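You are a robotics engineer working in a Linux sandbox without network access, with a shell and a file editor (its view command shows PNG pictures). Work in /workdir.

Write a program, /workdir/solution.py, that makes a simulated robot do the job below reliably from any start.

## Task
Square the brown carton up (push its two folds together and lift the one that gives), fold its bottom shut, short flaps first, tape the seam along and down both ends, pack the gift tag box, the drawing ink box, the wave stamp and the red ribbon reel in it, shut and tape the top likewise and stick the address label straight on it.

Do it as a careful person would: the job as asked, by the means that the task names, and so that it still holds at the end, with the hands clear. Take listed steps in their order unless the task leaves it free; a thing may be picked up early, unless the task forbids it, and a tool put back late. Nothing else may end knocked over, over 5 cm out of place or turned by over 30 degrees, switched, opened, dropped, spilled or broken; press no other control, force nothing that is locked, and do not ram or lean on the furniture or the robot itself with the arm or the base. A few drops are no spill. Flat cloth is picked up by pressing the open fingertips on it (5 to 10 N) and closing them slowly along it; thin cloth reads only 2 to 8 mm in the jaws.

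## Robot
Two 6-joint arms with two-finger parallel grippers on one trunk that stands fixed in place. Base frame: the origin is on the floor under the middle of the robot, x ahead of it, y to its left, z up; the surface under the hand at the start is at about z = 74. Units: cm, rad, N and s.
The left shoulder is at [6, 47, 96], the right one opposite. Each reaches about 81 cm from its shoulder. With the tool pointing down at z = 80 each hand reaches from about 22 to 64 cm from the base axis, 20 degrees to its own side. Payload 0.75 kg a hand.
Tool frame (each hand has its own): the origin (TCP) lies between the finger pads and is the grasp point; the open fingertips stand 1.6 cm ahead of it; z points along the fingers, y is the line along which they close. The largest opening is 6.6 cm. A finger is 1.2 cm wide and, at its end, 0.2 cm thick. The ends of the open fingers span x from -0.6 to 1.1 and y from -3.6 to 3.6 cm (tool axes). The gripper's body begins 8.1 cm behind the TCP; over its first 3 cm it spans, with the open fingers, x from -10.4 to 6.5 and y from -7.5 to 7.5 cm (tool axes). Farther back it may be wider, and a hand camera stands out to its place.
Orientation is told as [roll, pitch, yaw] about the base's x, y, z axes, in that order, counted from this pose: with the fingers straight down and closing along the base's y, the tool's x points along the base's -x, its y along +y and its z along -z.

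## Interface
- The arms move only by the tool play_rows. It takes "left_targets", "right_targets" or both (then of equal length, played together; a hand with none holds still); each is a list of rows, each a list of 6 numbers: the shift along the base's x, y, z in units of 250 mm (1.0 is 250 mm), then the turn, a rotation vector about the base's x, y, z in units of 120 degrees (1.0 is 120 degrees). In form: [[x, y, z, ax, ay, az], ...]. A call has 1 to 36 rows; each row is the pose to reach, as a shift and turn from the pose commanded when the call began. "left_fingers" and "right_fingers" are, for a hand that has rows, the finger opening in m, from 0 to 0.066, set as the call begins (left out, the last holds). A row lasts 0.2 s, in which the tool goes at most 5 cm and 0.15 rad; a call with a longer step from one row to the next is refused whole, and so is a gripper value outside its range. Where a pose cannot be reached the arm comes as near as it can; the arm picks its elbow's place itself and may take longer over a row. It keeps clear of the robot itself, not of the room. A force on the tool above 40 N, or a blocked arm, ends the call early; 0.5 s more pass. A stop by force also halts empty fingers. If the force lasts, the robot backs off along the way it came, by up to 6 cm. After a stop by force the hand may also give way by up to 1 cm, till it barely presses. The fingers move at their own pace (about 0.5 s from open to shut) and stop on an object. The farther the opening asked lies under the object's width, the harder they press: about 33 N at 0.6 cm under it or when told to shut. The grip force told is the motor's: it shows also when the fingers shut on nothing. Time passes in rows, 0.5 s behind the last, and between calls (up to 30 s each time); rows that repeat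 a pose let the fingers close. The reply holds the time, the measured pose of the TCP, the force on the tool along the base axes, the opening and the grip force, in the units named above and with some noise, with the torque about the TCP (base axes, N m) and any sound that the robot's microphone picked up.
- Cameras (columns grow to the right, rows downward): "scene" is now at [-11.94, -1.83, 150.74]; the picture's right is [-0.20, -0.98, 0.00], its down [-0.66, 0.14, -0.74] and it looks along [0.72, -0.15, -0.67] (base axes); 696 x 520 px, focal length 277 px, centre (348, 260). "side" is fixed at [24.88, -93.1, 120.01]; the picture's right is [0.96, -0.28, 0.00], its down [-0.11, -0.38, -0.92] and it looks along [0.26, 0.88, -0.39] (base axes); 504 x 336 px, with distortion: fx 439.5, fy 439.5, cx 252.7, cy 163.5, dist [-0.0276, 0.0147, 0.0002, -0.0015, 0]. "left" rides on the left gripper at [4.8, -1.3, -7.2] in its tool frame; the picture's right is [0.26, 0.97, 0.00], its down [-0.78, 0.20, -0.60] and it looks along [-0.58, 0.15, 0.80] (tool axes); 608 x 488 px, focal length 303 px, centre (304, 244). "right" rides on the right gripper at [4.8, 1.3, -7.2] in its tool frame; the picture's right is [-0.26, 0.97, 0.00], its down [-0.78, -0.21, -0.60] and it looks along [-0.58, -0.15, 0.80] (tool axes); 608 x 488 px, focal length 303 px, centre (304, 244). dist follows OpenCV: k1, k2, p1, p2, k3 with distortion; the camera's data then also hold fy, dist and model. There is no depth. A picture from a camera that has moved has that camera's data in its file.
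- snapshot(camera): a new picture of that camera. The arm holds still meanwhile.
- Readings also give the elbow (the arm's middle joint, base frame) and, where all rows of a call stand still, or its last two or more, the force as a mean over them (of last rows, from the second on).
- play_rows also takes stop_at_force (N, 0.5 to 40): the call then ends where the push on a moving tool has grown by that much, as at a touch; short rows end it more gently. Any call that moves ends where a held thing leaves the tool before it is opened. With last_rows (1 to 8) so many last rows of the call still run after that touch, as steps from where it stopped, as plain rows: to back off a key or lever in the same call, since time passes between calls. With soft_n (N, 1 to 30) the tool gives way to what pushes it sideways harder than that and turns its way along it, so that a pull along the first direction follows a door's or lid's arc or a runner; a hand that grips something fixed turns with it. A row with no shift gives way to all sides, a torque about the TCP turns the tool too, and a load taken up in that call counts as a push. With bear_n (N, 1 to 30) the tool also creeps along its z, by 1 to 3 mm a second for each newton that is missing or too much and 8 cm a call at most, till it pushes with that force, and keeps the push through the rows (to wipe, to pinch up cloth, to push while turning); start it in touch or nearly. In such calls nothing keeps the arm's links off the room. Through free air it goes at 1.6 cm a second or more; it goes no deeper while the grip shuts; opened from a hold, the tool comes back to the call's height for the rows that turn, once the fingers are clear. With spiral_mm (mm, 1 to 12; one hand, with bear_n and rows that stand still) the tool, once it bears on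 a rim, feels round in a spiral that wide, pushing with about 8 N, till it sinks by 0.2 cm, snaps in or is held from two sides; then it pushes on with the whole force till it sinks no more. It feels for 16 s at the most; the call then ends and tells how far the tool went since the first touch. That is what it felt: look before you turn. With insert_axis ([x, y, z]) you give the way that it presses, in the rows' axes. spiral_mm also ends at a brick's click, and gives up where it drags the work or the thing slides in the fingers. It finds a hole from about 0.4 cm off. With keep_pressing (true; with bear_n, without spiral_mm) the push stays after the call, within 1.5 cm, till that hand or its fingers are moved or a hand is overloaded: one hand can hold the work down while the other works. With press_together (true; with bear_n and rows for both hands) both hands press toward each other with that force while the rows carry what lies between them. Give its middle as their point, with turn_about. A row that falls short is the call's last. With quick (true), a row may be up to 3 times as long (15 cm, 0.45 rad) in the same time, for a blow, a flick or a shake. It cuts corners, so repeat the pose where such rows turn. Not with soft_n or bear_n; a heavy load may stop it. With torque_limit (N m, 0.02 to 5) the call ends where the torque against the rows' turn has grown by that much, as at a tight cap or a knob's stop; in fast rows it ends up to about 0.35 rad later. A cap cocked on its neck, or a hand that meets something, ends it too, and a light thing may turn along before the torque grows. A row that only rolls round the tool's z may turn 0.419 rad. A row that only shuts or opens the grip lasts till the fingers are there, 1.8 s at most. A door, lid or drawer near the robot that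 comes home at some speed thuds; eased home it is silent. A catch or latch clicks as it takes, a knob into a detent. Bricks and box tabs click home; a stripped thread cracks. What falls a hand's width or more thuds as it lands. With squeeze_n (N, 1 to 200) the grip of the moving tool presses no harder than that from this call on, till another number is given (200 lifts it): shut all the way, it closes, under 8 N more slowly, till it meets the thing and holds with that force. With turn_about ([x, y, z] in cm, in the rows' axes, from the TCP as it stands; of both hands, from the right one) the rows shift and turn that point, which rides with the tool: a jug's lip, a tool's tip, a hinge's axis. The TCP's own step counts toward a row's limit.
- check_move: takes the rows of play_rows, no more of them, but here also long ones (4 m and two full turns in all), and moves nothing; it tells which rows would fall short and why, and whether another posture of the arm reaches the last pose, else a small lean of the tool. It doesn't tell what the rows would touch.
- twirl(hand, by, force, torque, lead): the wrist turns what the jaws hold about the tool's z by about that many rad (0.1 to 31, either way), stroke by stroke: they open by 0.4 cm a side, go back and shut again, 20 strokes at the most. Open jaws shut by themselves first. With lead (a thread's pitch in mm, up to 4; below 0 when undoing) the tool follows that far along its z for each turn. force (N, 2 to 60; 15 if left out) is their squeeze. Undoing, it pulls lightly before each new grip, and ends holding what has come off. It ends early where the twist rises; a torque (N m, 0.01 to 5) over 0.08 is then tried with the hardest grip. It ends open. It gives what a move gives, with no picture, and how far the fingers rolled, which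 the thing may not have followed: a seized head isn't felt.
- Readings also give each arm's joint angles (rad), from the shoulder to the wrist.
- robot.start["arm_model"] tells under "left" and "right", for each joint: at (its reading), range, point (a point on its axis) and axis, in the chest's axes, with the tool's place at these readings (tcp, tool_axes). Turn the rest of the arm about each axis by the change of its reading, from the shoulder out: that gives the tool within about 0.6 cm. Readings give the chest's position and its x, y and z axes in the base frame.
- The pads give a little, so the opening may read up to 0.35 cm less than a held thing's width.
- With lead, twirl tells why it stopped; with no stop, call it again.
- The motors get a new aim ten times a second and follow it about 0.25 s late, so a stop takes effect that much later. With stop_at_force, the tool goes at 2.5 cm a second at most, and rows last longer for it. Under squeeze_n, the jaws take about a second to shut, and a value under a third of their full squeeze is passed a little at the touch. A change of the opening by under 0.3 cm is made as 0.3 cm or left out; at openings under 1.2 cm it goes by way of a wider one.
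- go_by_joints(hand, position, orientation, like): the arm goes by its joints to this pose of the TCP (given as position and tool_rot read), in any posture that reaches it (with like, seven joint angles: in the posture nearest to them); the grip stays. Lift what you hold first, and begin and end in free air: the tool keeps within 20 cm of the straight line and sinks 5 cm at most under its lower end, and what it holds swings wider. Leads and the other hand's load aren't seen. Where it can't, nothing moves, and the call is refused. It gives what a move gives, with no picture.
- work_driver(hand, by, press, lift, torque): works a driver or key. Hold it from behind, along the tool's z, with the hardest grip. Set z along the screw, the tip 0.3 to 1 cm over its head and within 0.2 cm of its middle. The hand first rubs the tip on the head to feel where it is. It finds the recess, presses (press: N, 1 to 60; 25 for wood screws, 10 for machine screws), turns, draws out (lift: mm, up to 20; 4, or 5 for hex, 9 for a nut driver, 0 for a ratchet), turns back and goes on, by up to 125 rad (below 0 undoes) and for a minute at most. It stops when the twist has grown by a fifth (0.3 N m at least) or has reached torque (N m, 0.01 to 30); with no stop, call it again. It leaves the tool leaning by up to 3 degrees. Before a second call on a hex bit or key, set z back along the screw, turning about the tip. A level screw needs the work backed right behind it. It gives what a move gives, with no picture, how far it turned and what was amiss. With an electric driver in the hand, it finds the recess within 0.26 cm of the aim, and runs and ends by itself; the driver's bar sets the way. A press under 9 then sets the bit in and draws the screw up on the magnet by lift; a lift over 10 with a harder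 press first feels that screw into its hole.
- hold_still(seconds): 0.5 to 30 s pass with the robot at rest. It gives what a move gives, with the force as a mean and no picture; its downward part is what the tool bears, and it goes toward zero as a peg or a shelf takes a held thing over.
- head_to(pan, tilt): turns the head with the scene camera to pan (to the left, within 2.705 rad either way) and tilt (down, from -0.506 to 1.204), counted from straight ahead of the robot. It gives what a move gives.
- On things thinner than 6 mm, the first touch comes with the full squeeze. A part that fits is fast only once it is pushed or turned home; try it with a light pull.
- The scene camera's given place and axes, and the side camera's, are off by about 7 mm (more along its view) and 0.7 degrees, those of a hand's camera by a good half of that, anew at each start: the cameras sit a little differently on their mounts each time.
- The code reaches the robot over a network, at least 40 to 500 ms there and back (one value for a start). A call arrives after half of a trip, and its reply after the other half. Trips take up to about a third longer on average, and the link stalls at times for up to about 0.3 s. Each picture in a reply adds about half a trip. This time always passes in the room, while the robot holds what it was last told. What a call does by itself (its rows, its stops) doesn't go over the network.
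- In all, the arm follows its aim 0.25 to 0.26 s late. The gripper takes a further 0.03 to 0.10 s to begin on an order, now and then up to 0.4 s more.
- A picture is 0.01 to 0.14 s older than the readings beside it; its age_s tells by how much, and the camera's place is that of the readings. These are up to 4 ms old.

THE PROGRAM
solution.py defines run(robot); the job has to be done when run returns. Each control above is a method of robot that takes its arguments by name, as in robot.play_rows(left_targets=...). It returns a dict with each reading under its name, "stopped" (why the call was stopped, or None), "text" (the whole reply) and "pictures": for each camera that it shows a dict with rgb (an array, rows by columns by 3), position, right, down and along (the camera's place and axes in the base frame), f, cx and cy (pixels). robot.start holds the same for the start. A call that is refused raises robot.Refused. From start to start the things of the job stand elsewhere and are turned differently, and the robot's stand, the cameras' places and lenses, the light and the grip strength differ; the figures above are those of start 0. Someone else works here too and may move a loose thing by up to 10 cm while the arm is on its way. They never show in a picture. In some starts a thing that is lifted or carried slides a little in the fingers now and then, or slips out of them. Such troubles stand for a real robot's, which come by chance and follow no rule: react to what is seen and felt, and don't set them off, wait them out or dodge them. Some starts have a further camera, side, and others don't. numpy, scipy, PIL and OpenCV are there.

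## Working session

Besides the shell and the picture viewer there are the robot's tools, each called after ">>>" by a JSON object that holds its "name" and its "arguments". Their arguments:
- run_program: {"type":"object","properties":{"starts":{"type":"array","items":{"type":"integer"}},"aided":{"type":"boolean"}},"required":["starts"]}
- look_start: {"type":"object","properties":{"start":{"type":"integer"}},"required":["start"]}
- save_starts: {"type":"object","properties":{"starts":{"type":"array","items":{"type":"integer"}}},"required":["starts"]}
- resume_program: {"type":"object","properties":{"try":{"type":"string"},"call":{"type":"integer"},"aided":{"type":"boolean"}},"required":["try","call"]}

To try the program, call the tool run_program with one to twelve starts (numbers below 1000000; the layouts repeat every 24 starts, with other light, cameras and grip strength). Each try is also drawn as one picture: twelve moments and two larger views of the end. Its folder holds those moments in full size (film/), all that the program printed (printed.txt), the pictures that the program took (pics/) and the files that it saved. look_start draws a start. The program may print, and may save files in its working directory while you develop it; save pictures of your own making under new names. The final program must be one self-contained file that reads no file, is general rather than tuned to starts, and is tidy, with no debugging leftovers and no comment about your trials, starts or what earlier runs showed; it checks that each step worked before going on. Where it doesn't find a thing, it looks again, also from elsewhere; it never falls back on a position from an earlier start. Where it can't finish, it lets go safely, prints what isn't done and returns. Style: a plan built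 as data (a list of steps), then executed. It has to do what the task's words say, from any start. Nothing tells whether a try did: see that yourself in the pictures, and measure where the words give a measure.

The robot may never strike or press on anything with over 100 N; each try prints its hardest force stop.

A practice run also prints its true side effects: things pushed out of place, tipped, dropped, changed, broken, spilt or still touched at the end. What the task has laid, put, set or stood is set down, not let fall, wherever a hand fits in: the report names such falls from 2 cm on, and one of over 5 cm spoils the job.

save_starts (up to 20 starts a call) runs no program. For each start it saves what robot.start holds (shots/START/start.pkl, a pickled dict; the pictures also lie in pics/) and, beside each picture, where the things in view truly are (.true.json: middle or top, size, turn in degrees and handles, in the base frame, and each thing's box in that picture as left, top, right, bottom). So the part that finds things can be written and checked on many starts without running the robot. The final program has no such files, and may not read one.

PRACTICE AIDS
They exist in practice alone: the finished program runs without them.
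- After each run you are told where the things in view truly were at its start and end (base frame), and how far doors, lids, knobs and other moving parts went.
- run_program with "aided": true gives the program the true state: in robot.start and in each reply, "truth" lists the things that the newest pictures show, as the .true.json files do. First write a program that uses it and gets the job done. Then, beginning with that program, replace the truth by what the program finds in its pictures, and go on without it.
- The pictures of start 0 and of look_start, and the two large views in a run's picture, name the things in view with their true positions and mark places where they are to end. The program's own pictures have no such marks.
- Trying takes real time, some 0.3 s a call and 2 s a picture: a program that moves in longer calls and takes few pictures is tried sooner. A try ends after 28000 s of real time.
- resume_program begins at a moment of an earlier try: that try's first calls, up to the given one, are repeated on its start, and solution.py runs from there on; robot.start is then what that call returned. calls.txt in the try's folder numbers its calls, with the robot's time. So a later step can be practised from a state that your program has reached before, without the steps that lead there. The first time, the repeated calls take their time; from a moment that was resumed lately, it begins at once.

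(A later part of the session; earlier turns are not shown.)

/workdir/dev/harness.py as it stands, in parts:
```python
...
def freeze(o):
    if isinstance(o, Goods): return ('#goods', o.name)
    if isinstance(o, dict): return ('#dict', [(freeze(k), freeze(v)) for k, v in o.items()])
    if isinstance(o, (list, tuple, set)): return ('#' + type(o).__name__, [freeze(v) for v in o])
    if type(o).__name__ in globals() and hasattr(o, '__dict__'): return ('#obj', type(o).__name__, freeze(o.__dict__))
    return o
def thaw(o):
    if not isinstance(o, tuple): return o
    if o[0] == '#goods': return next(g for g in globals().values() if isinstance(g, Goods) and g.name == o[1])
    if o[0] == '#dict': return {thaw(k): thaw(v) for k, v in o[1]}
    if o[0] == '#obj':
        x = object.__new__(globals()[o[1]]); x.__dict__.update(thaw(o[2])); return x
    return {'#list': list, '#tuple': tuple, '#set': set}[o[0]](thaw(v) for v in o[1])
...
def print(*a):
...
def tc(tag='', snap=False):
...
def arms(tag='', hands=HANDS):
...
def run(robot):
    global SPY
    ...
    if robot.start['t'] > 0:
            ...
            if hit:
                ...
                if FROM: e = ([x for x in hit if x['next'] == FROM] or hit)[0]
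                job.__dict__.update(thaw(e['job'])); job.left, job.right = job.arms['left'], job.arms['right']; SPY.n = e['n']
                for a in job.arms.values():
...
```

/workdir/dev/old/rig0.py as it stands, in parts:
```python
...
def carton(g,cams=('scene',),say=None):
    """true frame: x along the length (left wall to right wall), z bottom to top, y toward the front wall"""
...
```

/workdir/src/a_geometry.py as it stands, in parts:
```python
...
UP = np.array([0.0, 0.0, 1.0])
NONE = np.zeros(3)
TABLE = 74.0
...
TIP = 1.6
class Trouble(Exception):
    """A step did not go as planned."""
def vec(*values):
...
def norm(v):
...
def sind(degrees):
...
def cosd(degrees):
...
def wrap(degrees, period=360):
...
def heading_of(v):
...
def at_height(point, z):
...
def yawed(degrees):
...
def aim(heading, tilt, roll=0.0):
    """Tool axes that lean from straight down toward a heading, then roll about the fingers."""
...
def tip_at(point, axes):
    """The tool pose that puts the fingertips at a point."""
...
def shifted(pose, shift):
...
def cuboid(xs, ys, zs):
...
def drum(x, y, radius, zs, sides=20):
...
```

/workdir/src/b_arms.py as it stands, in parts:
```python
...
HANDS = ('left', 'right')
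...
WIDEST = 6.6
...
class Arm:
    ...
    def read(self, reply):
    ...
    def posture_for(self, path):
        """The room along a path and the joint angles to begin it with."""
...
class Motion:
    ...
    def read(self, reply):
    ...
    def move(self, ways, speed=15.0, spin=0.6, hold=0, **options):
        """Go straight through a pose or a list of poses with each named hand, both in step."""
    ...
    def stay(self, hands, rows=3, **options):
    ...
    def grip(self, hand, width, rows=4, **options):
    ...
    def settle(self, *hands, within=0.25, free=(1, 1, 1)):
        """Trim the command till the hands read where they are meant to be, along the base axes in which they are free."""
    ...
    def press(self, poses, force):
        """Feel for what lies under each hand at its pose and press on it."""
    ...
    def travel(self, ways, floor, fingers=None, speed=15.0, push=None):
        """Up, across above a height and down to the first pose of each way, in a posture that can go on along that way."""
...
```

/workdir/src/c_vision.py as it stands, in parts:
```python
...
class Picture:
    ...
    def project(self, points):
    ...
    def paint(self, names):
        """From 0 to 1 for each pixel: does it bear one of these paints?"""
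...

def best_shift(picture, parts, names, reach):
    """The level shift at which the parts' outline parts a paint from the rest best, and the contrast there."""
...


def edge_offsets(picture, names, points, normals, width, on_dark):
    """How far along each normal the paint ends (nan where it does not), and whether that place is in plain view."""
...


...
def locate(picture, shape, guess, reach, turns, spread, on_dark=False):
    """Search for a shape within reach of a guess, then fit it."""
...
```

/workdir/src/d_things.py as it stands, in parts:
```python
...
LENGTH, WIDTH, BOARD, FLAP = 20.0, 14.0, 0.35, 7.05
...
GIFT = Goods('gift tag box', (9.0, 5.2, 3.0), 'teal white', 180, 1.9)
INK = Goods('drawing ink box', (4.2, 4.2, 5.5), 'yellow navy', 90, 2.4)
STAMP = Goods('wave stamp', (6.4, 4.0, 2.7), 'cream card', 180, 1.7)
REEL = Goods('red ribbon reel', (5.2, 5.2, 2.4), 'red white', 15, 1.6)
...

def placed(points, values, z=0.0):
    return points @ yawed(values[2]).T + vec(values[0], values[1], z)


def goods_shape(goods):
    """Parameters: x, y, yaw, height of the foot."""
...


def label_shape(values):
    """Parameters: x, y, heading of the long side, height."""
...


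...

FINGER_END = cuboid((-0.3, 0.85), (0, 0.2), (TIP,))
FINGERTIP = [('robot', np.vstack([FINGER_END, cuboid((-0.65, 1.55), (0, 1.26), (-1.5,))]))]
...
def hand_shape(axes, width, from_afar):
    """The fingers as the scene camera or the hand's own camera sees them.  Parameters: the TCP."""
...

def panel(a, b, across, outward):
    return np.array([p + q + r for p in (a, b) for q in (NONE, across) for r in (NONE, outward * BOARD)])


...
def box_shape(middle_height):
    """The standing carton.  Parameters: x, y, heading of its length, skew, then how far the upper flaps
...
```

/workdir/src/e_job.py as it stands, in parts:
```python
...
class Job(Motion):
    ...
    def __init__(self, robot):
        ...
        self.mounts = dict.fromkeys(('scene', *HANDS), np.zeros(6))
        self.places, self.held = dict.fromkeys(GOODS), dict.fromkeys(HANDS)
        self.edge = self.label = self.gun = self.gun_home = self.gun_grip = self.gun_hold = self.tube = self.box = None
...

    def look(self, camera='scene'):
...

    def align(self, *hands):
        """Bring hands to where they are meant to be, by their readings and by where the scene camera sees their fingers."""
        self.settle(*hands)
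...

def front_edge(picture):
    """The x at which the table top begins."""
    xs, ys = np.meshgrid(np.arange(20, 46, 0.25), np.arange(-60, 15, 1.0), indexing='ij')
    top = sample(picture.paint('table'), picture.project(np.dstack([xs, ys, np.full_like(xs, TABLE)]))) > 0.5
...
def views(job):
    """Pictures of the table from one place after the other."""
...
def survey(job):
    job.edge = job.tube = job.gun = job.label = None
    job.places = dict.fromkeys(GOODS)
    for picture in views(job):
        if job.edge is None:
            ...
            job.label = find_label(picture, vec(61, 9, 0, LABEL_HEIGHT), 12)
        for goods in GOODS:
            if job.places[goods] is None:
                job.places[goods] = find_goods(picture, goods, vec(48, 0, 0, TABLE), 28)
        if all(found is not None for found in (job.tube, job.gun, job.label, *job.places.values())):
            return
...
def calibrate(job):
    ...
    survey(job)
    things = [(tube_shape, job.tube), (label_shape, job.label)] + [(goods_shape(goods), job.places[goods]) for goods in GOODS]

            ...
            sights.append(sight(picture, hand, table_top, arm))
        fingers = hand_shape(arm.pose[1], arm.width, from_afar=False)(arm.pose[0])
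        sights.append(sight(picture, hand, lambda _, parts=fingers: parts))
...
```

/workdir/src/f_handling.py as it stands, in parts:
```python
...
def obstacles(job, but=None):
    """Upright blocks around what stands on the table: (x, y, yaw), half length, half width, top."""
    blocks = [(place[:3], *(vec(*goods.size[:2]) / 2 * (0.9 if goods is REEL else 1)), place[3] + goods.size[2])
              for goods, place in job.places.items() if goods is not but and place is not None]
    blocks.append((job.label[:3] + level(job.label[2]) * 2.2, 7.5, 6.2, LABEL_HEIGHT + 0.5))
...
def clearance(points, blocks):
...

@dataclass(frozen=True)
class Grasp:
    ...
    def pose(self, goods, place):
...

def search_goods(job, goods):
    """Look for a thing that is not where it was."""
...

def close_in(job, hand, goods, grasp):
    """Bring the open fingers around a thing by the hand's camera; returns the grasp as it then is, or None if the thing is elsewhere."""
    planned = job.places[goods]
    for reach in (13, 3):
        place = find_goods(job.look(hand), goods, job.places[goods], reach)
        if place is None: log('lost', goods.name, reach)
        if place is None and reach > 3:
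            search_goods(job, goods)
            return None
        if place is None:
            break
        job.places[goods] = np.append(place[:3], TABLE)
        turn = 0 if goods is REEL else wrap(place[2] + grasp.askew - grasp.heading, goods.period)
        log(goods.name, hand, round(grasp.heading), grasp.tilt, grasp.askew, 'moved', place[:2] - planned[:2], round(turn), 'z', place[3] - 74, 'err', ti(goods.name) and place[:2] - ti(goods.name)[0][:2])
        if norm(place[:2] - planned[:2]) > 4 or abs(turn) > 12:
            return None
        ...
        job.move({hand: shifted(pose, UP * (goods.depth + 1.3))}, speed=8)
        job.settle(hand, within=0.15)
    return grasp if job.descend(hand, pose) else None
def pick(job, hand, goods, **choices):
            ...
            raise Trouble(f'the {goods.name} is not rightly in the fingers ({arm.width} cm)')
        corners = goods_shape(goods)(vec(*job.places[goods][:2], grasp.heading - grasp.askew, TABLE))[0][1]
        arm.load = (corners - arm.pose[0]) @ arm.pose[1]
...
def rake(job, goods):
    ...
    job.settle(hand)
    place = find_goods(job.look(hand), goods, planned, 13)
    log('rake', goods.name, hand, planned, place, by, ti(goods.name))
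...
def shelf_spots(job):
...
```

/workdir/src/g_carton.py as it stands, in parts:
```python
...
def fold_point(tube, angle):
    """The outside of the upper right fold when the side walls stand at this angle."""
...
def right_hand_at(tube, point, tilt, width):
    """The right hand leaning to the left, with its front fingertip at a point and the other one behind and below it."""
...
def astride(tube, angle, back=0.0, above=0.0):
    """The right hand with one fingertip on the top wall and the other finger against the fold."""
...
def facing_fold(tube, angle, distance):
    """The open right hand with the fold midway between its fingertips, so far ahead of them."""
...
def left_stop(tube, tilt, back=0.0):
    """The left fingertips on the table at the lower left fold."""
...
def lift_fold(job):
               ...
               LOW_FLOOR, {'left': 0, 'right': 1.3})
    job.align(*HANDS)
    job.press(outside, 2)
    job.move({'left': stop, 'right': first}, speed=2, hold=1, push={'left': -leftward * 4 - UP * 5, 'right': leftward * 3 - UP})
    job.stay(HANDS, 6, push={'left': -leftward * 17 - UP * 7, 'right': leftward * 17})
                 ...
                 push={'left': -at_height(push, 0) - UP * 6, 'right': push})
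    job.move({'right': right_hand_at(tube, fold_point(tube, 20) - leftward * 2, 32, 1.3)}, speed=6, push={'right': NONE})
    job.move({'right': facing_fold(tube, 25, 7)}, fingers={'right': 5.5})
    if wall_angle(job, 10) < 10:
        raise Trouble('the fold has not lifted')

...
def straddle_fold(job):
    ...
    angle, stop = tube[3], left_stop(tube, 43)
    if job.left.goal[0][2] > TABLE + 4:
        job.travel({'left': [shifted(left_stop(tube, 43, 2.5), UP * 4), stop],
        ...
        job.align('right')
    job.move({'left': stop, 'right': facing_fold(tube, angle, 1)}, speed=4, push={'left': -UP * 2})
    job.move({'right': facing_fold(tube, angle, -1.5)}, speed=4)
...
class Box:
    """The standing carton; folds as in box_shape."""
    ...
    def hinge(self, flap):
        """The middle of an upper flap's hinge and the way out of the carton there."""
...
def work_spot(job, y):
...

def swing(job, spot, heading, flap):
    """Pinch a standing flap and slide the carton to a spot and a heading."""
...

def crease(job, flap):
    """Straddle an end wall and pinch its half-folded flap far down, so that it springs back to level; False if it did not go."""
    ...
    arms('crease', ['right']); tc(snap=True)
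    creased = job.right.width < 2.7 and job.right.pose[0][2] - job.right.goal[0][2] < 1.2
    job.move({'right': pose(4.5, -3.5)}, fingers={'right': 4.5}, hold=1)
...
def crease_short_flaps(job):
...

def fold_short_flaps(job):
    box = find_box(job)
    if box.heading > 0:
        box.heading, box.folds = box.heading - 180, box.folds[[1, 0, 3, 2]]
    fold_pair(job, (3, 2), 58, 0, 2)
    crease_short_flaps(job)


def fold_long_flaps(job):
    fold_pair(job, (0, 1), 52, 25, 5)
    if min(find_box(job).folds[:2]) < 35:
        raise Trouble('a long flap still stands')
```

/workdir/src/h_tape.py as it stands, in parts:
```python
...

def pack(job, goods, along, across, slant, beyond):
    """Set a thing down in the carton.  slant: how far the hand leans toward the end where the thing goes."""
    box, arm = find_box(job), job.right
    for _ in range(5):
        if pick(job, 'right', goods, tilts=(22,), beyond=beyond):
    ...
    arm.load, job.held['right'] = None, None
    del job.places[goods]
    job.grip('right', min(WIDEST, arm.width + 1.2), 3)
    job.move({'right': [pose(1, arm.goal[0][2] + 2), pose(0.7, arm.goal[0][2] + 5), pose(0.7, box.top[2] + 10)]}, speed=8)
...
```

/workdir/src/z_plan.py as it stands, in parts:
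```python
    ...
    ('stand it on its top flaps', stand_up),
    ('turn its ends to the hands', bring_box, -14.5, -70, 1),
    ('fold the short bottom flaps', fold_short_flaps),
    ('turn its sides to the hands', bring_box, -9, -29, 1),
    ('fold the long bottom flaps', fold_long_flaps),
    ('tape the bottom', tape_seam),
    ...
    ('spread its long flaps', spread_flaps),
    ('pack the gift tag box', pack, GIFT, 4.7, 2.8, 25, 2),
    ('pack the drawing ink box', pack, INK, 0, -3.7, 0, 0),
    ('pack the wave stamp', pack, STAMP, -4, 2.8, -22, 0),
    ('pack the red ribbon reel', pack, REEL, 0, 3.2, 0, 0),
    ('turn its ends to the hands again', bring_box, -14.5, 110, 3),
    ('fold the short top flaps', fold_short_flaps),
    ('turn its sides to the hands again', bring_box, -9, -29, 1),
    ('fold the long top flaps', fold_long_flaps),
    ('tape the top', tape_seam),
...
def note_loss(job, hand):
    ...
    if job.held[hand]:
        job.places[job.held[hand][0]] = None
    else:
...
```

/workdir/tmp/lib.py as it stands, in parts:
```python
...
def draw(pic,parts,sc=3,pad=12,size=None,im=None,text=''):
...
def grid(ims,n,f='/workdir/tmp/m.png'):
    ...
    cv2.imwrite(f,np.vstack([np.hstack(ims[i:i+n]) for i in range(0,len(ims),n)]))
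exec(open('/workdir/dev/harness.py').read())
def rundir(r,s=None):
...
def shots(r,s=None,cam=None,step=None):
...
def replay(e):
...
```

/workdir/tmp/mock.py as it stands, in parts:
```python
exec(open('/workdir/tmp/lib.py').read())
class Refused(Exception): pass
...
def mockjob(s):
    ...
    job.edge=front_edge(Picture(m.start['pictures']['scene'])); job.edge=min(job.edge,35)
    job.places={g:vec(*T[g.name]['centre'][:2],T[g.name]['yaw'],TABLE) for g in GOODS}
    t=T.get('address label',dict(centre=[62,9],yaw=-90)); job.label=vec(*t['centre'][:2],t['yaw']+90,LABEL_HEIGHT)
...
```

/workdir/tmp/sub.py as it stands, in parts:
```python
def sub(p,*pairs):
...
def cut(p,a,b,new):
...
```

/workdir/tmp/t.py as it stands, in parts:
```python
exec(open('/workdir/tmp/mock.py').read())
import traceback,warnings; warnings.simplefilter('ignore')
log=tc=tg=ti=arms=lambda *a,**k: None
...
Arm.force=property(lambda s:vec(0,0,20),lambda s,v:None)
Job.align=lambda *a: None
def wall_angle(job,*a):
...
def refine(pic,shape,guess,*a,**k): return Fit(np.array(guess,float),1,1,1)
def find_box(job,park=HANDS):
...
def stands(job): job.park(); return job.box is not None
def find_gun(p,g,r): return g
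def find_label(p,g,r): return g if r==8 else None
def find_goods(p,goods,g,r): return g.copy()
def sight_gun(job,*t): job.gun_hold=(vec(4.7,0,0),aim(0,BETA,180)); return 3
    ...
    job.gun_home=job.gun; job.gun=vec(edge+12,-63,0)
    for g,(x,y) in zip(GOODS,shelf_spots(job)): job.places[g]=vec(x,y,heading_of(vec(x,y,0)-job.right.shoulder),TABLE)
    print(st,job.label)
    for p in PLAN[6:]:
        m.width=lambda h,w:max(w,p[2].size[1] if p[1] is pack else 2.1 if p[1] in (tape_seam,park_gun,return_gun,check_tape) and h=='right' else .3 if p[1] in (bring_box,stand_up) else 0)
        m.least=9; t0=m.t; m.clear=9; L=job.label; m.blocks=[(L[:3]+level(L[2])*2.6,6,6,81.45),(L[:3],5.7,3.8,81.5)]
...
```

```bash
cd /workdir; cat > tmp/e.py <<'E'
exec(open('/workdir/tmp/sub.py').read())
import re
cut('src/d_things.py','@dataclass(frozen=True)','def placed(','''@dataclass(eq=False)
class Goods:
    """A thing to pack.  lies: (length, width, height) and paints for each way that it can lie, the usual one first.
    place: x, y, heading of its length and height of its foot, or None while it is not known to be on the table."""
    name: str
    lies: tuple
    is_round: bool = False
    lie: int = 0
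    place: np.ndarray = None

    @property
    def size(self):
        return self.lies[self.lie][0]

    @property
    def period(self):
        """The least turn after which it looks the same."""
        return 180 if self.size[0] != self.size[1] else 15 if self.is_round else 90

    @property
    def depth(self):
        """How far below its top the fingertips take it."""
        return min(2.4, self.size[2] * 0.64)

    def shape(self, values):
        """Parameters: the place."""
        a, b, c = self.size
        if not self.is_round:
            body = cuboid((-a / 2, a / 2), (-b / 2, b / 2), (0, c))
        else:
            body = drum(0, 0, a / 2, (0, c)) if a == b else drum(0, c / 2, a / 2, (-b / 2, b / 2))[:, [0, 2, 1]]
        return [(self.lies[self.lie][1], placed(body, values, values[3]))]


GOODS = (Goods('gift tag box', (((9.0, 5.2, 3.0), 'teal white'), ((9.0, 3.0, 5.2), 'teal white'), ((5.2, 3.0, 9.0), 'teal white'))),
         Goods('drawing ink box', (((4.2, 4.2, 5.5), 'yellow navy'), ((5.5, 4.2, 4.2), 'yellow navy'))),
         Goods('wave stamp', (((6.4, 4.0, 2.7), 'cream card'), ((6.4, 2.7, 4.0), 'card red cream'), ((4.0, 2.7, 6.4), 'card red cream'),
                              ((6.4, 4.0, 2.7), 'red card cream'))),
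         Goods('red ribbon reel', (((5.2, 5.2, 2.4), 'red white'), ((5.2, 2.4, 5.2), 'red white')), is_round=True))


''')
cut('src/d_things.py','def goods_shape(goods):','def label_shape','')
cut('src/d_things.py','FINGER_END =','def panel(','''FINGERTIP = np.vstack([cuboid((-0.3, 0.85), (0, 0.2), (TIP,)), cuboid((-0.65, 1.55), (0, 1.26), (-1.5,))])


def fingertip_parts(pose, width):
    return [('robot', pose[0] + ((FINGERTIP + vec(0, width / 2, 0)) * (1, side, 1)) @ pose[1].T) for side in (1, -1)]


''')
cut('src/c_vision.py','def best_shift(','def edge_offsets(','')
cut('src/e_job.py','''
    def align(self''','''

def front_edge''','')
cut('src/e_job.py','def find_goods(','def find_gun(','''def fit_goods(picture, goods, guess, reach):
    turning = goods.period > 15
    fit = locate(picture, goods.shape, guess, reach, range(0, goods.period, 15), (2, 2, 15 * turning, 0))
    return refine(picture, goods.shape, fit.values, (1, 1, 8 * turning, 0.4), slack=0.7) if picture.eye[2] < 115 else fit


def find_goods(picture, goods, guess, reach):
    fit = fit_goods(picture, goods, guess, reach)
    return fit.values if fit.good else None


''')
sub('src/e_job.py',
'self.places, self.held = dict.fromkeys(GOODS), dict.fromkeys(HANDS)','self.goods, self.held = [replace(goods) for goods in GOODS], dict.fromkeys(HANDS)',
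'''    job.places = dict.fromkeys(GOODS)
''','''    for goods in job.goods:
        goods.place = None
''',
'''        for goods in GOODS:
            if job.places[goods] is None:
                job.places[goods] =''','''        for goods in job.goods:
            if goods.place is None:
                goods.place =''',
'*job.places.values())','*(goods.place for goods in job.goods))',
'[(goods_shape(goods), job.places[goods]) for goods in GOODS]','[(goods.shape, goods.place) for goods in job.goods]',
'fingers = hand_shape(arm.pose[1], arm.width, from_afar=False)(arm.pose[0])','fingers = fingertip_parts(arm.pose, arm.width)')
cut('src/f_handling.py','def search_goods(','def close_in(','''def search_goods(job, goods, near=None):
    """Look for a thing that is not where it was; it may have tumbled."""
    goods.place = None
    taken = obstacles(job)
    for picture in views(job):
        fits = [(fit_goods(picture, replace(goods, lie=lie), vec(48, y, 0, TABLE), 22), lie) for lie in range(len(goods.lies)) for y in (5, -25, -55, -85)]
        fits = [(fit, lie) for fit, lie in fits if fit.good and fit.edges > 0.65 and clearance(at_height(fit.values, TABLE - 2)[None], taken) > 0]
        log('search', goods.name, *[(lie, np.round(fit.values[:3]).tolist(), round(fit.edges * 100), round(fit.fill * 100)) for fit, lie in fits])
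        if fits:
            fit, goods.lie = max(fits, key=lambda option: option[0].edges + 0.3 * option[0].fill)
            goods.place = np.append(fit.values[:3], TABLE)
            return
    raise Trouble(f'the {goods.name} is not to be seen')


def look_closely(job, hand, goods):
    """Where the hand's camera sees a thing, or None; if it does not lie as was thought, the other ways are tried."""
    picture = job.look(hand)
    fit = fit_goods(picture, goods, goods.place, 13)
    if fit.good and fit.edges > 0.75:
        return fit.values
    fits = [fit_goods(picture, replace(goods, lie=lie), goods.place, 13) for lie in range(len(goods.lies))]
    lie = max(range(len(fits)), key=lambda lie: fits[lie].good * (fits[lie].edges + 0.15 * (lie == goods.lie)))
    log('lies', goods.name, lie, [(round(fit.edges * 100), round(fit.fill * 100)) for fit in fits])
    if not fits[lie].good:
        return None
    goods.lie = lie
    return fits[lie].values


''')
sub('src/f_handling.py','def search_goods(job, goods, near=None):','def search_goods(job, goods):',
'''    blocks = [(place[:3], *(vec(*goods.size[:2]) / 2 * (0.9 if goods is REEL else 1)), place[3] + goods.size[2])
              for goods, place in job.places.items() if goods is not but and place is not None]''',
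'''    blocks = [(goods.place[:3], *(vec(*goods.size[:2]) / 2 * (0.9 if goods.is_round else 1)), TABLE + goods.size[2])
              for goods in job.goods if goods is not but and goods.place is not None]''',
'''    planned = job.places[goods]
    for reach in (13, 3):
        place = find_goods(job.look(hand), goods, job.places[goods], reach)
        if place is None: log('lost', goods.name, reach)
        if place is None and reach > 3:
            search_goods(job, goods)
            return None
        if place is None:
            break
''','''    planned, lie = goods.place, goods.lie
    for first in (True, False):
        place = look_closely(job, hand, goods) if first else find_goods(job.look(hand), goods, goods.place, 3)
        if place is None: log('lost', goods.name, first)
        if place is None and first:
            goods.place = None
            return None
        if place is None:
            break
''',
'turn = 0 if goods is REEL else wrap(','turn = 0 if goods.period == 15 else wrap(',
'> 4 or abs(turn) > 12:','> 4 or abs(turn) > 12 or goods.lie != lie:',
'goods_shape(goods)(','goods.shape(',
'place = find_goods(job.look(hand), goods, planned, 13)','place = look_closely(job, hand, goods)',
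'job.places[goods]','goods.place',
'for goods in GOODS','for goods in job.goods')
sub('src/z_plan.py','job.places[job.held[hand][0]] = None','job.held[hand][0].place = None',
"pack, GIFT,","pack, 'gift tag box',","pack, INK,","pack, 'drawing ink box',","pack, STAMP,","pack, 'wave stamp',","pack, REEL,","pack, 'red ribbon reel',",
"""    ('turn its sides to the hands', bring_box, -9, -29, 1),
""","","""    ('turn its sides to the hands again', bring_box, -9, -29, 1),
""","","""    ('turn its ends to the hands', bring_box, -14.5, -70, 1),
""","","'turn its ends to the hands again', bring_box, -14.5, 110, 3","'turn its ends to the hands', turn_round")
sub('src/h_tape.py','def pack(job, goods, along','def pack(job, name, along',
'''    box, arm = find_box(job), job.right
    for _ in range(5):''','''    goods = next(goods for goods in job.goods if goods.name == name)
    box, arm = find_box(job), job.right
    for _ in range(5):''','    del job.places[goods]\n','')
for f in ('g_carton','h_tape'):
    p=f'/workdir/src/{f}.py'; s=open(p).read(); s=s.replace('job.align(','job.settle('); open(p,'w').write(s)
cut('src/g_carton.py','    if job.left.goal[0][2] > TABLE + 4:',"    job.move({'left': stop, 'right': facing_fold(tube, angle, 1)}",'''    job.travel({'left': [shifted(left_stop(tube, 43, 2), UP * 4), stop],
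                'right': [facing_fold(tube, angle, 5)] + [astride(tube, stage) for stage in (angle, 90, 140)]},
               job.floor, {'left': 0, 'right': 5.5})
    job.settle(*HANDS)
    job.press({'left': left_stop(tube, 43, 2)}, 2)
''')
sub('src/g_carton.py',"push={'left': -leftward * 4 - UP * 5,","push={'left': -leftward * 3 - UP * 3,",
'''    job.move({'right': right_hand_at(tube, fold_point(tube, 20) - leftward * 2, 32, 1.3)}, speed=6, push={'right': NONE})
    job.move({'right': facing_fold(tube, 25, 7)}, fingers={'right': 5.5})
''','''    job.move({'right': right_hand_at(tube, fold_point(tube, 20) - leftward * 2, 32, 1.3)}, speed=6, push={'right': NONE})
    job.stay(['left'], 2, push={'left': NONE})
    job.move({'left': shifted(stop, leftward * 3 + UP * 5), 'right': facing_fold(tube, 25, 7)}, fingers={'right': 5.5})
''')
cut('src/g_carton.py','def swing(job','def crease(job','''def swinging_way(box, shift, turn, flap, roll):
    """From above an upper flap down to where it is pinched, then along with the carton."""
    (hinge, outward), fold = box.hinge(flap), box.folds[flap]
    rise = UP * cosd(fold) - outward * sind(fold)
    way = [(box.middle + shift * share + yawed(turn * share) @ (hinge - box.middle + rise * (FLAP - 2)),
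            yawed(turn * share) @ aim(heading_of(outward), fold, roll)) for share in np.linspace(0, 1, 7)]
    return [shifted(way[0], rise * 5), *way, shifted(way[-1], yawed(turn) @ rise * 5)]


def swing(job, spot, heading, flap):
    """Pinch a standing flap, this one if it can be reached, and slide the carton to a spot and a heading."""
    box = job.box
    shift, turn = at_height(spot - box.middle, 0), heading - box.heading
    flaps = [k for k in dict.fromkeys((flap, 1, 0, 2, 3)) if box.folds[k] < (60 if k < 2 else 20)]
    options = [(job.arms[hand].posture_for(way)[0], k, hand, way) for k in flaps for hand in HANDS
               for way in (swinging_way(box, shift, turn, k, roll) for roll in (90, -90))]
    _, _, hand, way = max(options, key=lambda o: min(o[0], 0.4) + (o[0] > 0.02) * (1 + (o[1] == flap) + (o[2] == 'right') + 3 * (box.folds[o[1]] < 20)))
    job.travel({hand: way}, job.floor, {hand: 4.5})
    job.settle(hand)
    job.move({hand: way[1]}, speed=8)
    job.grip(hand, 0, 4, squeeze_n=200)
    log('pinch', hand, job.arms[hand].width)
    if not 0.05 < job.arms[hand].width < 0.8:
        raise Trouble('the flap is not in the fingers')
    job.box = Box(box.middle + shift, heading, box.skew, box.folds)
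    job.move({hand: way[2:-1]}, speed=8, spin=0.5, hold=1)
    job.settle(hand, within=0.5, free=(1, 1, 0))
    job.grip(hand, 3, 2)
    job.move({hand: way[-1]})


def bring_box(job, y, heading, flap):
    for slack in (1.8, 2.7, 3.2, 3.5):
        box = find_box(job)
        if norm((box.middle - work_spot(job, y))[:2]) < slack and abs(box.heading - heading) < 2.5 * slack:
            return box
        swing(job, work_spot(job, y), heading, flap)
    raise Trouble('the carton does not come into place')


def turn_round(job):
    """Turn the carton till its ends face the hands, and count its sides from there."""
    box = bring_box(job, -14.5, 110, 3)
    box.heading, box.folds = box.heading - 180, box.folds[[1, 0, 3, 2]]


# ---------------------------------------------------------------- folding

def fold_pair(job, flaps, tilt, left_turn, force, turns):
    """Fold two opposite flaps in.  turns: the hands that fold, turn by turn.  A hand that waits for its turn
    stops the carton at the wall, and one that is done holds it down."""
    hinges = dict(zip(HANDS, map(job.box.hinge, flaps)))
    first = min(0, *job.box.folds[list(flaps)])

    def on_flap(hand, angle, clear=0.4, share=1.0):
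        (hinge, outward), radius = hinges[hand], np.interp(angle, (60, 95), (5.3, 4.7)) * share
        return tip_at(hinge + UP * (radius * cosd(angle) + clear * sind(angle)) - outward * (radius * sind(angle) - clear * cosd(angle)),
                      aim(heading_of(-outward) + left_turn * (hand == 'left'), tilt))

    def keep_up(folding):
        """Trim the commands till the soft joints have caught up."""
        for _ in range(3):
            lags = [(arm.pose[0] - arm.goal[0]) @ hinges[hand][1] for hand, arm in job.arms.items()]
            if max(lags) < 0.5:
                return
            if sum(lags) > 3:
                job.move({hand: on_flap(hand, first, 3) for hand in HANDS}, speed=6, push=dict.fromkeys(HANDS, NONE))
                raise Trouble('the flaps do not give')
            for hand, arm in job.arms.items():
                arm.trim = arm.trim + 0.8 * np.clip(arm.goal[0] - arm.pose[0], -1.5, 1.5) * (1, 1, hand in folding)
            job.stay(HANDS, 2)

    job.travel({hand: [on_flap(hand, first, 3), on_flap(hand, 0, share=0), on_flap(hand, 45), on_flap(hand, 98)] for hand in HANDS},
               job.floor, {'right': WIDEST, 'left': 0 if left_turn else WIDEST})
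    job.settle(*HANDS)
    holding = {hand: (on_flap(hand, 0, 0.3, 0), NONE) for hand in HANDS}
    job.move({hand: on_flap(hand, first) if hand in turns[0] else holding[hand][0] for hand in HANDS}, speed=6)
    for folding in turns:
        if folding is not turns[0]:
            job.move({hand: [on_flap(hand, first, 1.5, 0.5), on_flap(hand, first, 1.2)] for hand in folding}, speed=6, push=dict.fromkeys(folding, NONE))
            job.settle(*folding)
        for angle in [*np.arange(75, first, -15)[::-1], 98]:
            pressing = force * np.interp(angle - first, (0, 35), (0.3, 1))
            job.move({hand: on_flap(hand, angle) if hand in folding else holding[hand][0] for hand in HANDS}, speed=4, hold=1,
                     push={hand: -outward * pressing * cosd(angle) + (-UP * pressing * sind(angle) if hand in folding else holding[hand][1])
                           for hand, (_, outward) in hinges.items()})
            if angle < 90:
                keep_up(folding)
            for arm in job.arms.values():
                arm.trim = arm.trim * np.interp(angle, (30, 45, 60, 75), (1, 0.75, 0.5, 0))
        job.stay(HANDS, 8)
        arms('folded'); tc(snap=True)
        holding.update({hand: (on_flap(hand, 98), -UP * 9) for hand in folding})
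    job.move({hand: [on_flap(hand, 70, 1.5), on_flap(hand, 45, 2)] for hand in HANDS}, speed=8, push=dict.fromkeys(HANDS, NONE))
    job.box.folds[list(flaps)] = 50


''')
cut('src/g_carton.py','def fold_short_flaps(job):',None,'''def fold_short_flaps(job):
    for _ in range(3):
        before = bring_box(job, -14.5, -70, 1).middle
        fold_pair(job, (3, 2), 58, 0, 3.5, [HANDS])
        if norm(find_box(job).middle - before) < 2.5:
            return crease_short_flaps(job)
    raise Trouble('the carton slides away from the hands')


def see_long_flaps(job):
    """Tell for each long flap whether it stands or has been folded in; returns the lesser fold."""
    box, picture = find_box(job), job.look()
    fits = [refine(picture, box_shape(box.middle[2]), vec(*box.middle[:2], box.heading, box.skew, *pair, *box.folds[2:]), (1, 1, 3, 3, 10, 10, 0, 0))
            for pair in itertools.product(*({fold, 50 if fold < 30 else 0} for fold in box.folds[:2]))]
    log('flaps', *[(np.round(fit.values[4:6]).tolist(), round(fit.edges * 100)) for fit in fits])
    box.folds = max(fits, key=lambda fit: fit.edges).values[4:]
    return min(box.folds[:2])


def fold_long_flaps(job):
    see_long_flaps(job)
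    bring_box(job, -9, -29, 1)
    fold_pair(job, (0, 1), 52, 25, 7.5, [('left',), ('right',)])
    if see_long_flaps(job) < 35:
        raise Trouble('a long flap still stands')
''')
sub('src/g_carton.py','job.right.pose[0][2] - job.right.goal[0][2] < 1.2','job.right.pose[0][2] - job.right.goal[0][2] < 1.8')
sub('dev/harness.py',"""    if isinstance(o, Goods): return ('#goods', o.name)
""","","""    if o[0] == '#goods': return next(g for g in globals().values() if isinstance(g, Goods) and g.name == o[1])
""","""    if o[0] == '#goods': return o[1]
""","""    if o[0] == '#dict'""","""    if o[0] == '#dict'""",
"job.left, job.right = job.arms['left'], job.arms['right']; SPY.n","job.left, job.right = job.arms['left'], job.arms['right']; job.held = {h: v and (next(g for g in job.goods if g.name == v[0].name), v[1]) for h, v in job.held.items()}; SPY.n")
sub('tmp/mock.py',"job.places={g:vec(*T[g.name]['centre'][:2],T[g.name]['yaw'],TABLE) for g in GOODS}","\n    for g in job.goods: g.place=vec(*T[g.name]['centre'][:2],T[g.name]['yaw'],TABLE)")
sub('tmp/t14.py',"Job.align=lambda *a: None","def look_closely(job,h,g): return g.place.copy()")
sub('tmp/t.py',"Job.align=lambda *a: None","def look_closely(job,h,g): return g.place.copy()\ndef see_long_flaps(job): return min(find_box(job).folds[:2])",
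"for g,(x,y) in zip(GOODS,shelf_spots(job)): job.places[g]=","for g,(x,y) in zip(job.goods,shelf_spots(job)): g.place=","p[2].size[1] if","next(g for g in GOODS if g.name==p[2]).size[1] if","(bring_box,stand_up)","(turn_round,fold_long_flaps,fold_short_flaps,stand_up)")
E
python3 tmp/e.py; grep -n "places\|GOODS\|REEL\|align\|goods_shape" src/*.py; python3 tmp/t14.py 2>&1 | cut -c1-150 | tail -25 | awk 'NR%3==1'; python3 tmp/t.py
cat > tmp/e2.py <<'E'
exec(open('/workdir/tmp/lib.py').read())
for e in [e for e in shots(82,19) if 340<e['t']<360]:
    job,pic=replay(e); g=replace(GOODS[2]); t0=time.time()
    for lie in range(4):
        print(e['camera'],lie,[(np.round(f.values[:3]).tolist(),round(f.edges*100),round(f.fill*100)) for y in ((5,-25,-55,-85) if e['camera']=='scene' else (5,)) for f in [fit_goods(pic,replace(g,lie=lie),vec(48,y,0,TABLE),22)] if f.good])
    print(time.time()-t0)
E
python3 tmp/e2.py
```

```text
src/c_vision.py:50:        """Take dark places outside these convex parts for shadows, not for the robot."""
src/d_things.py:43:GOODS = (Goods('gift tag box', (((9.0, 5.2, 3.0), 'teal white'), ((9.0, 3.0, 5.2), 'teal white'), ((5.2, 3.0, 9.0), 'teal white'))),
src/e_job.py:28:        self.goods, self.held = [replace(goods) for goods in GOODS], dict.fromkeys(HANDS)
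src/f_handling.py:340:    places = {turn: place + (yawed(place[2]) - yawed(place[2] + turn)) @ GUN_CENTRE + UP * turn for turn in (0, 5, 10, -5, 15, -10, 20, -15, -20)}
src/f_handling.py:341:    place = places[easiest(job.right, {turn: gun_way(turned, job.gun_grip) for turn, turned in places.items()})]
Traceback (most recent call last):
0 [63.5  6.5  1.  81.5]
ok 844.4999999999999 2 457
21 [69.1 14.1  4.  81.5]
ok 846.2999999999998 2 457
16 [ 53.5  11.9 -14.   81.5]
    FEEDER slide the carton between the hands 0.9 ('left', [46.0, -3.0, 85.0])
ok 871.5999999999999 2 474
22 [ 61.2  11.7 -26.   81.5]
ok 844.9999999999999 2 456
2 [58.8  2.6  7.  81.5]
     take the address label 0.12 ('left', 6, [41.0, -12.0, 95.0], 53.1)
     lay the label on the top 0.12 ('left', 6, [41.0, -12.0, 95.0], 53.1)
ok 847.1999999999998 0 454
16 [ 53.5  11.9 -14.   81.5]
    FEEDER slide the carton between the hands 0.9 ('left', [46.0, -3.0, 85.0])
ok 846.4999999999998 2 457
scene 0 [([39.0, 5.0, 97.0], 91, 67)]
scene 1 [([56.0, -60.0, 61.0], 71, 94), ([56.0, -60.0, 61.0], 69, 94)]
scene 2 []
scene 3 []
0.5796692371368408
right 0 []
right 1 [([38.0, 5.0, 92.0], 55, 85)]
right 2 []
right 3 []
0.18577289581298828
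scene 0 [([39.0, 5.0, 98.0], 91, 67)]
scene 1 [([56.0, -60.0, 62.0], 69, 93), ([56.0, -60.0, 62.0], 69, 93)]
scene 2 []
scene 3 []
0.5542440414428711
right 0 []
right 1 [([39.0, 5.0, 92.0], 58, 84)]
right 2 [([38.0, 3.0, 12.0], 63, 62)]
right 3 []
0.1983022689819336
```

```bash
cd /workdir; python3 tmp/t14.py 2>&1 | tail -12 | cut -c1-150; cat > tmp/e2.py <<'E'
exec(open('/workdir/tmp/lib.py').read())
ims=[]
for e in [e for e in shots(82,19) if 340<e['t']<352]:
    job,pic=replay(e); g=replace(GOODS[2],lie=1); v=vec(38.4,5,97,74); parts=g.shape(v)
    ims+=[draw(pic,parts,size=220),draw(pic,parts,size=220,im=pic.paint('card red cream')),draw(pic,parts,size=220,im=pic.paint('card')),draw(pic,parts,size=220,im=pic.paint('cream'))]
    for p in ((0,0,4),(0,1.35,2),(0,-1.35,2),(3.2,0,2),(-3.2,0,2)):
        px=pic.project(placed(vec(*p),v,74)).round().astype(int); print(p,pic.hue[px[1],px[0]],pic.light[px[1],px[0]])
    print(refine(pic,g.shape,v,(1,1,8,.4)))
grid(ims,4)
E
python3 tmp/e2.py
```

```text
    move_aside(job,('right',)); job.tube=vec(max(42.5,job.edge+8.5),FLAT_Y,FLAT_HEADING,2,TABLE); move_aside(job,HANDS)
    ~~~~~~~~~~^^^^^^^^^^^^^^^^
  File "/workdir/src/f_handling.py", line 291, in move_aside
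    if not waiting or not move_one(job, hands, waiting):
                          ~~~~~~~~^^^^^^^^^^^^^^^^^^^^^
  File "/workdir/src/f_handling.py", line 276, in move_one
    if pick(job, hand, goods, **choices):
       ~~~~^^^^^^^^^^^^^^^^^^^^^^^^^^^^^
  File "/workdir/tmp/t14.py", line 10, in pick
    m.width=lambda h,w:max(w,goods.size[1]); w,g=best_grasp(job,hand,goods,job.places[goods],**k); o.append(f'{hand[0]}:{goods.name.split()[-2]}:{g.ti
                                                                           ^^^^^^^^^^
AttributeError: 'Job' object has no attribute 'places'
(0, 0, 4) [ 0.33 -0.38] 1.1985475
(0, 1.35, 2) [ 0.17 -0.2 ] 0.5222799
(0, -1.35, 2) [ 0.33 -0.38] 1.1985475
(3.2, 0, 2) [ 0.1 -0.1] 0.7806023
(-3.2, 0, 2) [ 0.16 -0.18] 0.94579214
Fit(values=array([38.55,  4.97, 97.01, 74.  ]), edges=np.float64(0.8955223880597015), fill=0.7106927037239075, shown=0.9852941176470589)
(0, 0, 4) [ 0.35 -0.36] 1.1399239
(0, 1.35, 2) [ 0.02 -0.04] 0.8349676
(0, -1.35, 2) [ 0.73 -0.35] 0.8208281
(3.2, 0, 2) [ 0.34 -0.4 ] 1.1571323
(-3.2, 0, 2) [ 0.36 -0.43] 0.42015138
Fit(values=array([38.6 ,  4.92, 97.23, 73.7 ]), edges=np.float64(0.508), fill=0.8224409222602844, shown=0.9960159362549801)
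```

View /workdir/tmp/m.png

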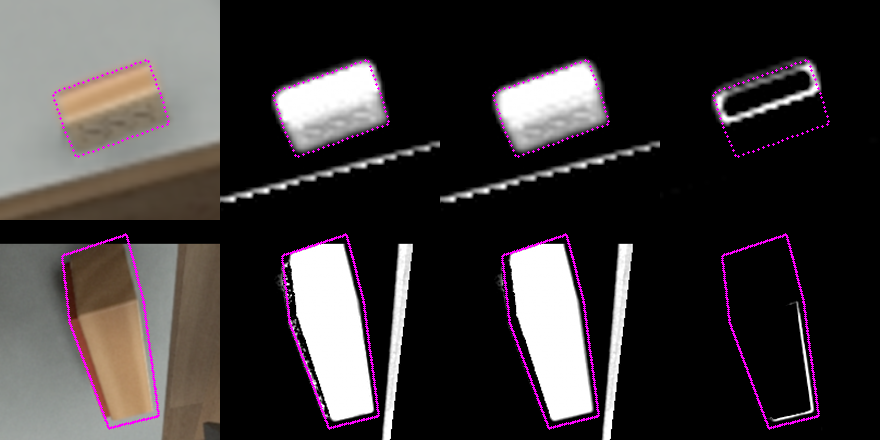

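```bash
cd /workdir; ls; wc -l src/*.py; ls runs | tail -12; cat b.sh
```

```text
b.sh
dev
pics
runs
shots
solution.py
src
start0
tmp
   127 src/a_geometry.py
   338 src/b_arms.py
   281 src/c_vision.py
   105 src/d_things.py
   181 src/e_job.py
   357 src/f_handling.py
   466 src/g_carton.py
   411 src/h_tape.py
    97 src/z_plan.py
  2363 total
081_start19
081_start2
081_start5
081_start8
082_start0
082_start1
082_start10
082_start12
082_start14
082_start19
082_start4
082_start5
#!/bin/bash
# b.sh            final build;   b.sh 'python config'   dev build
cd /workdir
cat src/*.py > solution.py
if [ $# -gt 0 ]; then cat dev/harness.py >> solution.py; for a in "$@"; do if [ -f "$a" ]; then cat "$a" >> solution.py; else echo "$a" >> solution.py; fi; done; fi
python3 -c "exec(compile(open('/workdir/solution.py').read(),'solution.py','exec'))" && wc -l solution.py
```

```bash
cd /workdir; cat src/d_things.py
```

```text
# ---------------------------------------------------------------- the things of the job

LENGTH, WIDTH, BOARD, FLAP = 20.0, 14.0, 0.35, 7.05
LONG_HINGE, SHORT_HINGE = 5.07, 4.68
LABEL_HEIGHT = 81.5


@dataclass(eq=False)
class Goods:
    """A thing to pack.  lies: (length, width, height) and paints for each way that it can lie, the usual one first.
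    place: x, y, heading of its length and height of its foot, or None while it is not known to be on the table."""
    name: str
    lies: tuple
    is_round: bool = False
    lie: int = 0
    place: np.ndarray = None

    @property
    def size(self):
        return self.lies[self.lie][0]

    @property
    def period(self):
        """The least turn after which it looks the same."""
        return 180 if self.size[0] != self.size[1] else 15 if self.is_round else 90

    @property
    def depth(self):
        """How far below its top the fingertips take it."""
        return min(2.4, self.size[2] * 0.64)

    def shape(self, values):
        """Parameters: the place."""
        a, b, c = self.size
        if not self.is_round:
            body = cuboid((-a / 2, a / 2), (-b / 2, b / 2), (0, c))
        else:
            body = drum(0, 0, a / 2, (0, c)) if a == b else drum(0, c / 2, a / 2, (-b / 2, b / 2))[:, [0, 2, 1]]
        return [(self.lies[self.lie][1], placed(body, values, values[3]))]


GOODS = (Goods('gift tag box', (((9.0, 5.2, 3.0), 'teal white'), ((9.0, 3.0, 5.2), 'teal white'), ((5.2, 3.0, 9.0), 'teal white'))),
         Goods('drawing ink box', (((4.2, 4.2, 5.5), 'yellow navy'), ((5.5, 4.2, 4.2), 'yellow navy'))),
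         Goods('wave stamp', (((6.4, 4.0, 2.7), 'cream card'), ((6.4, 2.7, 4.0), 'card red cream'), ((4.0, 2.7, 6.4), 'card red cream'),
                              ((6.4, 4.0, 2.7), 'red card cream'))),
         Goods('red ribbon reel', (((5.2, 5.2, 2.4), 'red white'), ((5.2, 2.4, 5.2), 'red white')), is_round=True))


def placed(points, values, z=0.0):
    return points @ yawed(values[2]).T + vec(values[0], values[1], z)


def label_shape(values):
    """Parameters: x, y, heading of the long side, height."""
    return [('white', placed(cuboid((-5.7, 5.7), (-3.8, 3.8), (0,)), values, values[3]))]


GUN_PARTS = [('blue', cuboid((-6.55, 6.55), (-1.05, 1.05), (-1.4, 1.4))), ('tape blue', drum(12.45, 2.7, 5.3, (-2.5, 2.5))),
             ('blue navy', drum(12.45, 2.7, 3.6, (2.5,)))]
GUN_MIDDLE = TABLE + 2.9


def gun_shape(values):
    """The tape gun on its side.  Parameters: x, y, heading and height of the handle."""
    return [(names, placed(part, values, values[3])) for names, part in GUN_PARTS]


FINGERTIP = np.vstack([cuboid((-0.3, 0.85), (0, 0.2), (TIP,)), cuboid((-0.65, 1.55), (0, 1.26), (-1.5,))])


def fingertip_parts(pose, width):
    return [('robot', pose[0] + ((FINGERTIP + vec(0, width / 2, 0)) * (1, side, 1)) @ pose[1].T) for side in (1, -1)]


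def panel(a, b, across, outward):
    return np.array([p + q + r for p in (a, b) for q in (NONE, across) for r in (NONE, outward * BOARD)])


def tube_shape(values):
    """The carton on its side.  Parameters: x, y of the lower wall, heading of the flaps, angle of the side walls, height."""
    lean = vec(0, -cosd(values[3]), sind(values[3])) * WIDTH + UP * 0.1
    left, right = vec(0, LENGTH / 2, BOARD), vec(0, -LENGTH / 2, BOARD)
    outward = np.cross(lean, vec(1, 0, 0)) / WIDTH
    walls = [(left, right, -UP, LONG_HINGE), (left + lean, right + lean, UP, LONG_HINGE),
             (left, left + lean, outward, SHORT_HINGE), (right, right + lean, -outward, SHORT_HINGE)]
    return [('card', placed(panel(a - vec(hinge + FLAP, 0, 0), b - vec(hinge + FLAP, 0, 0), vec(2 * (hinge + FLAP), 0, 0), n), values, values[4]))
            for a, b, n, hinge in walls]


def box_shape(middle_height):
    """The standing carton.  Parameters: x, y, heading of its length, skew, then how far the upper flaps
    are folded in: left and right long flap, front and back short flap."""
    def shape(values):
        along, across = vec(1, 0, 0), vec(sind(values[3]), cosd(values[3]), 0)
        sides = [(across * sign * WIDTH / 2, along * LENGTH, vec(0, sign, 0), LONG_HINGE) for sign in (1, -1)]
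        sides += [(along * sign * LENGTH / 2, across * WIDTH, np.cross(across, UP) * sign, SHORT_HINGE) for sign in (1, -1)]
        parts = [panel(-along * LENGTH / 2 - across * WIDTH / 2, along * LENGTH / 2 - across * WIDTH / 2, across * WIDTH, UP)
                 + UP * (TABLE - middle_height)] if middle_height < TABLE + FLAP else []
        for (middle, span, outward, hinge), fold in zip(sides, values[4:8]):
            a, b = middle - span / 2 + UP * hinge, middle + span / 2 + UP * hinge
            parts.append(panel(a, b, UP * (TABLE - middle_height - hinge), outward))
            parts.append(panel(a, b, (UP * cosd(fold) - outward * sind(fold)) * FLAP, outward * cosd(fold) + UP * sind(fold)))
        return [('card', placed(part, values, middle_height)) for part in parts]
    return shape
```

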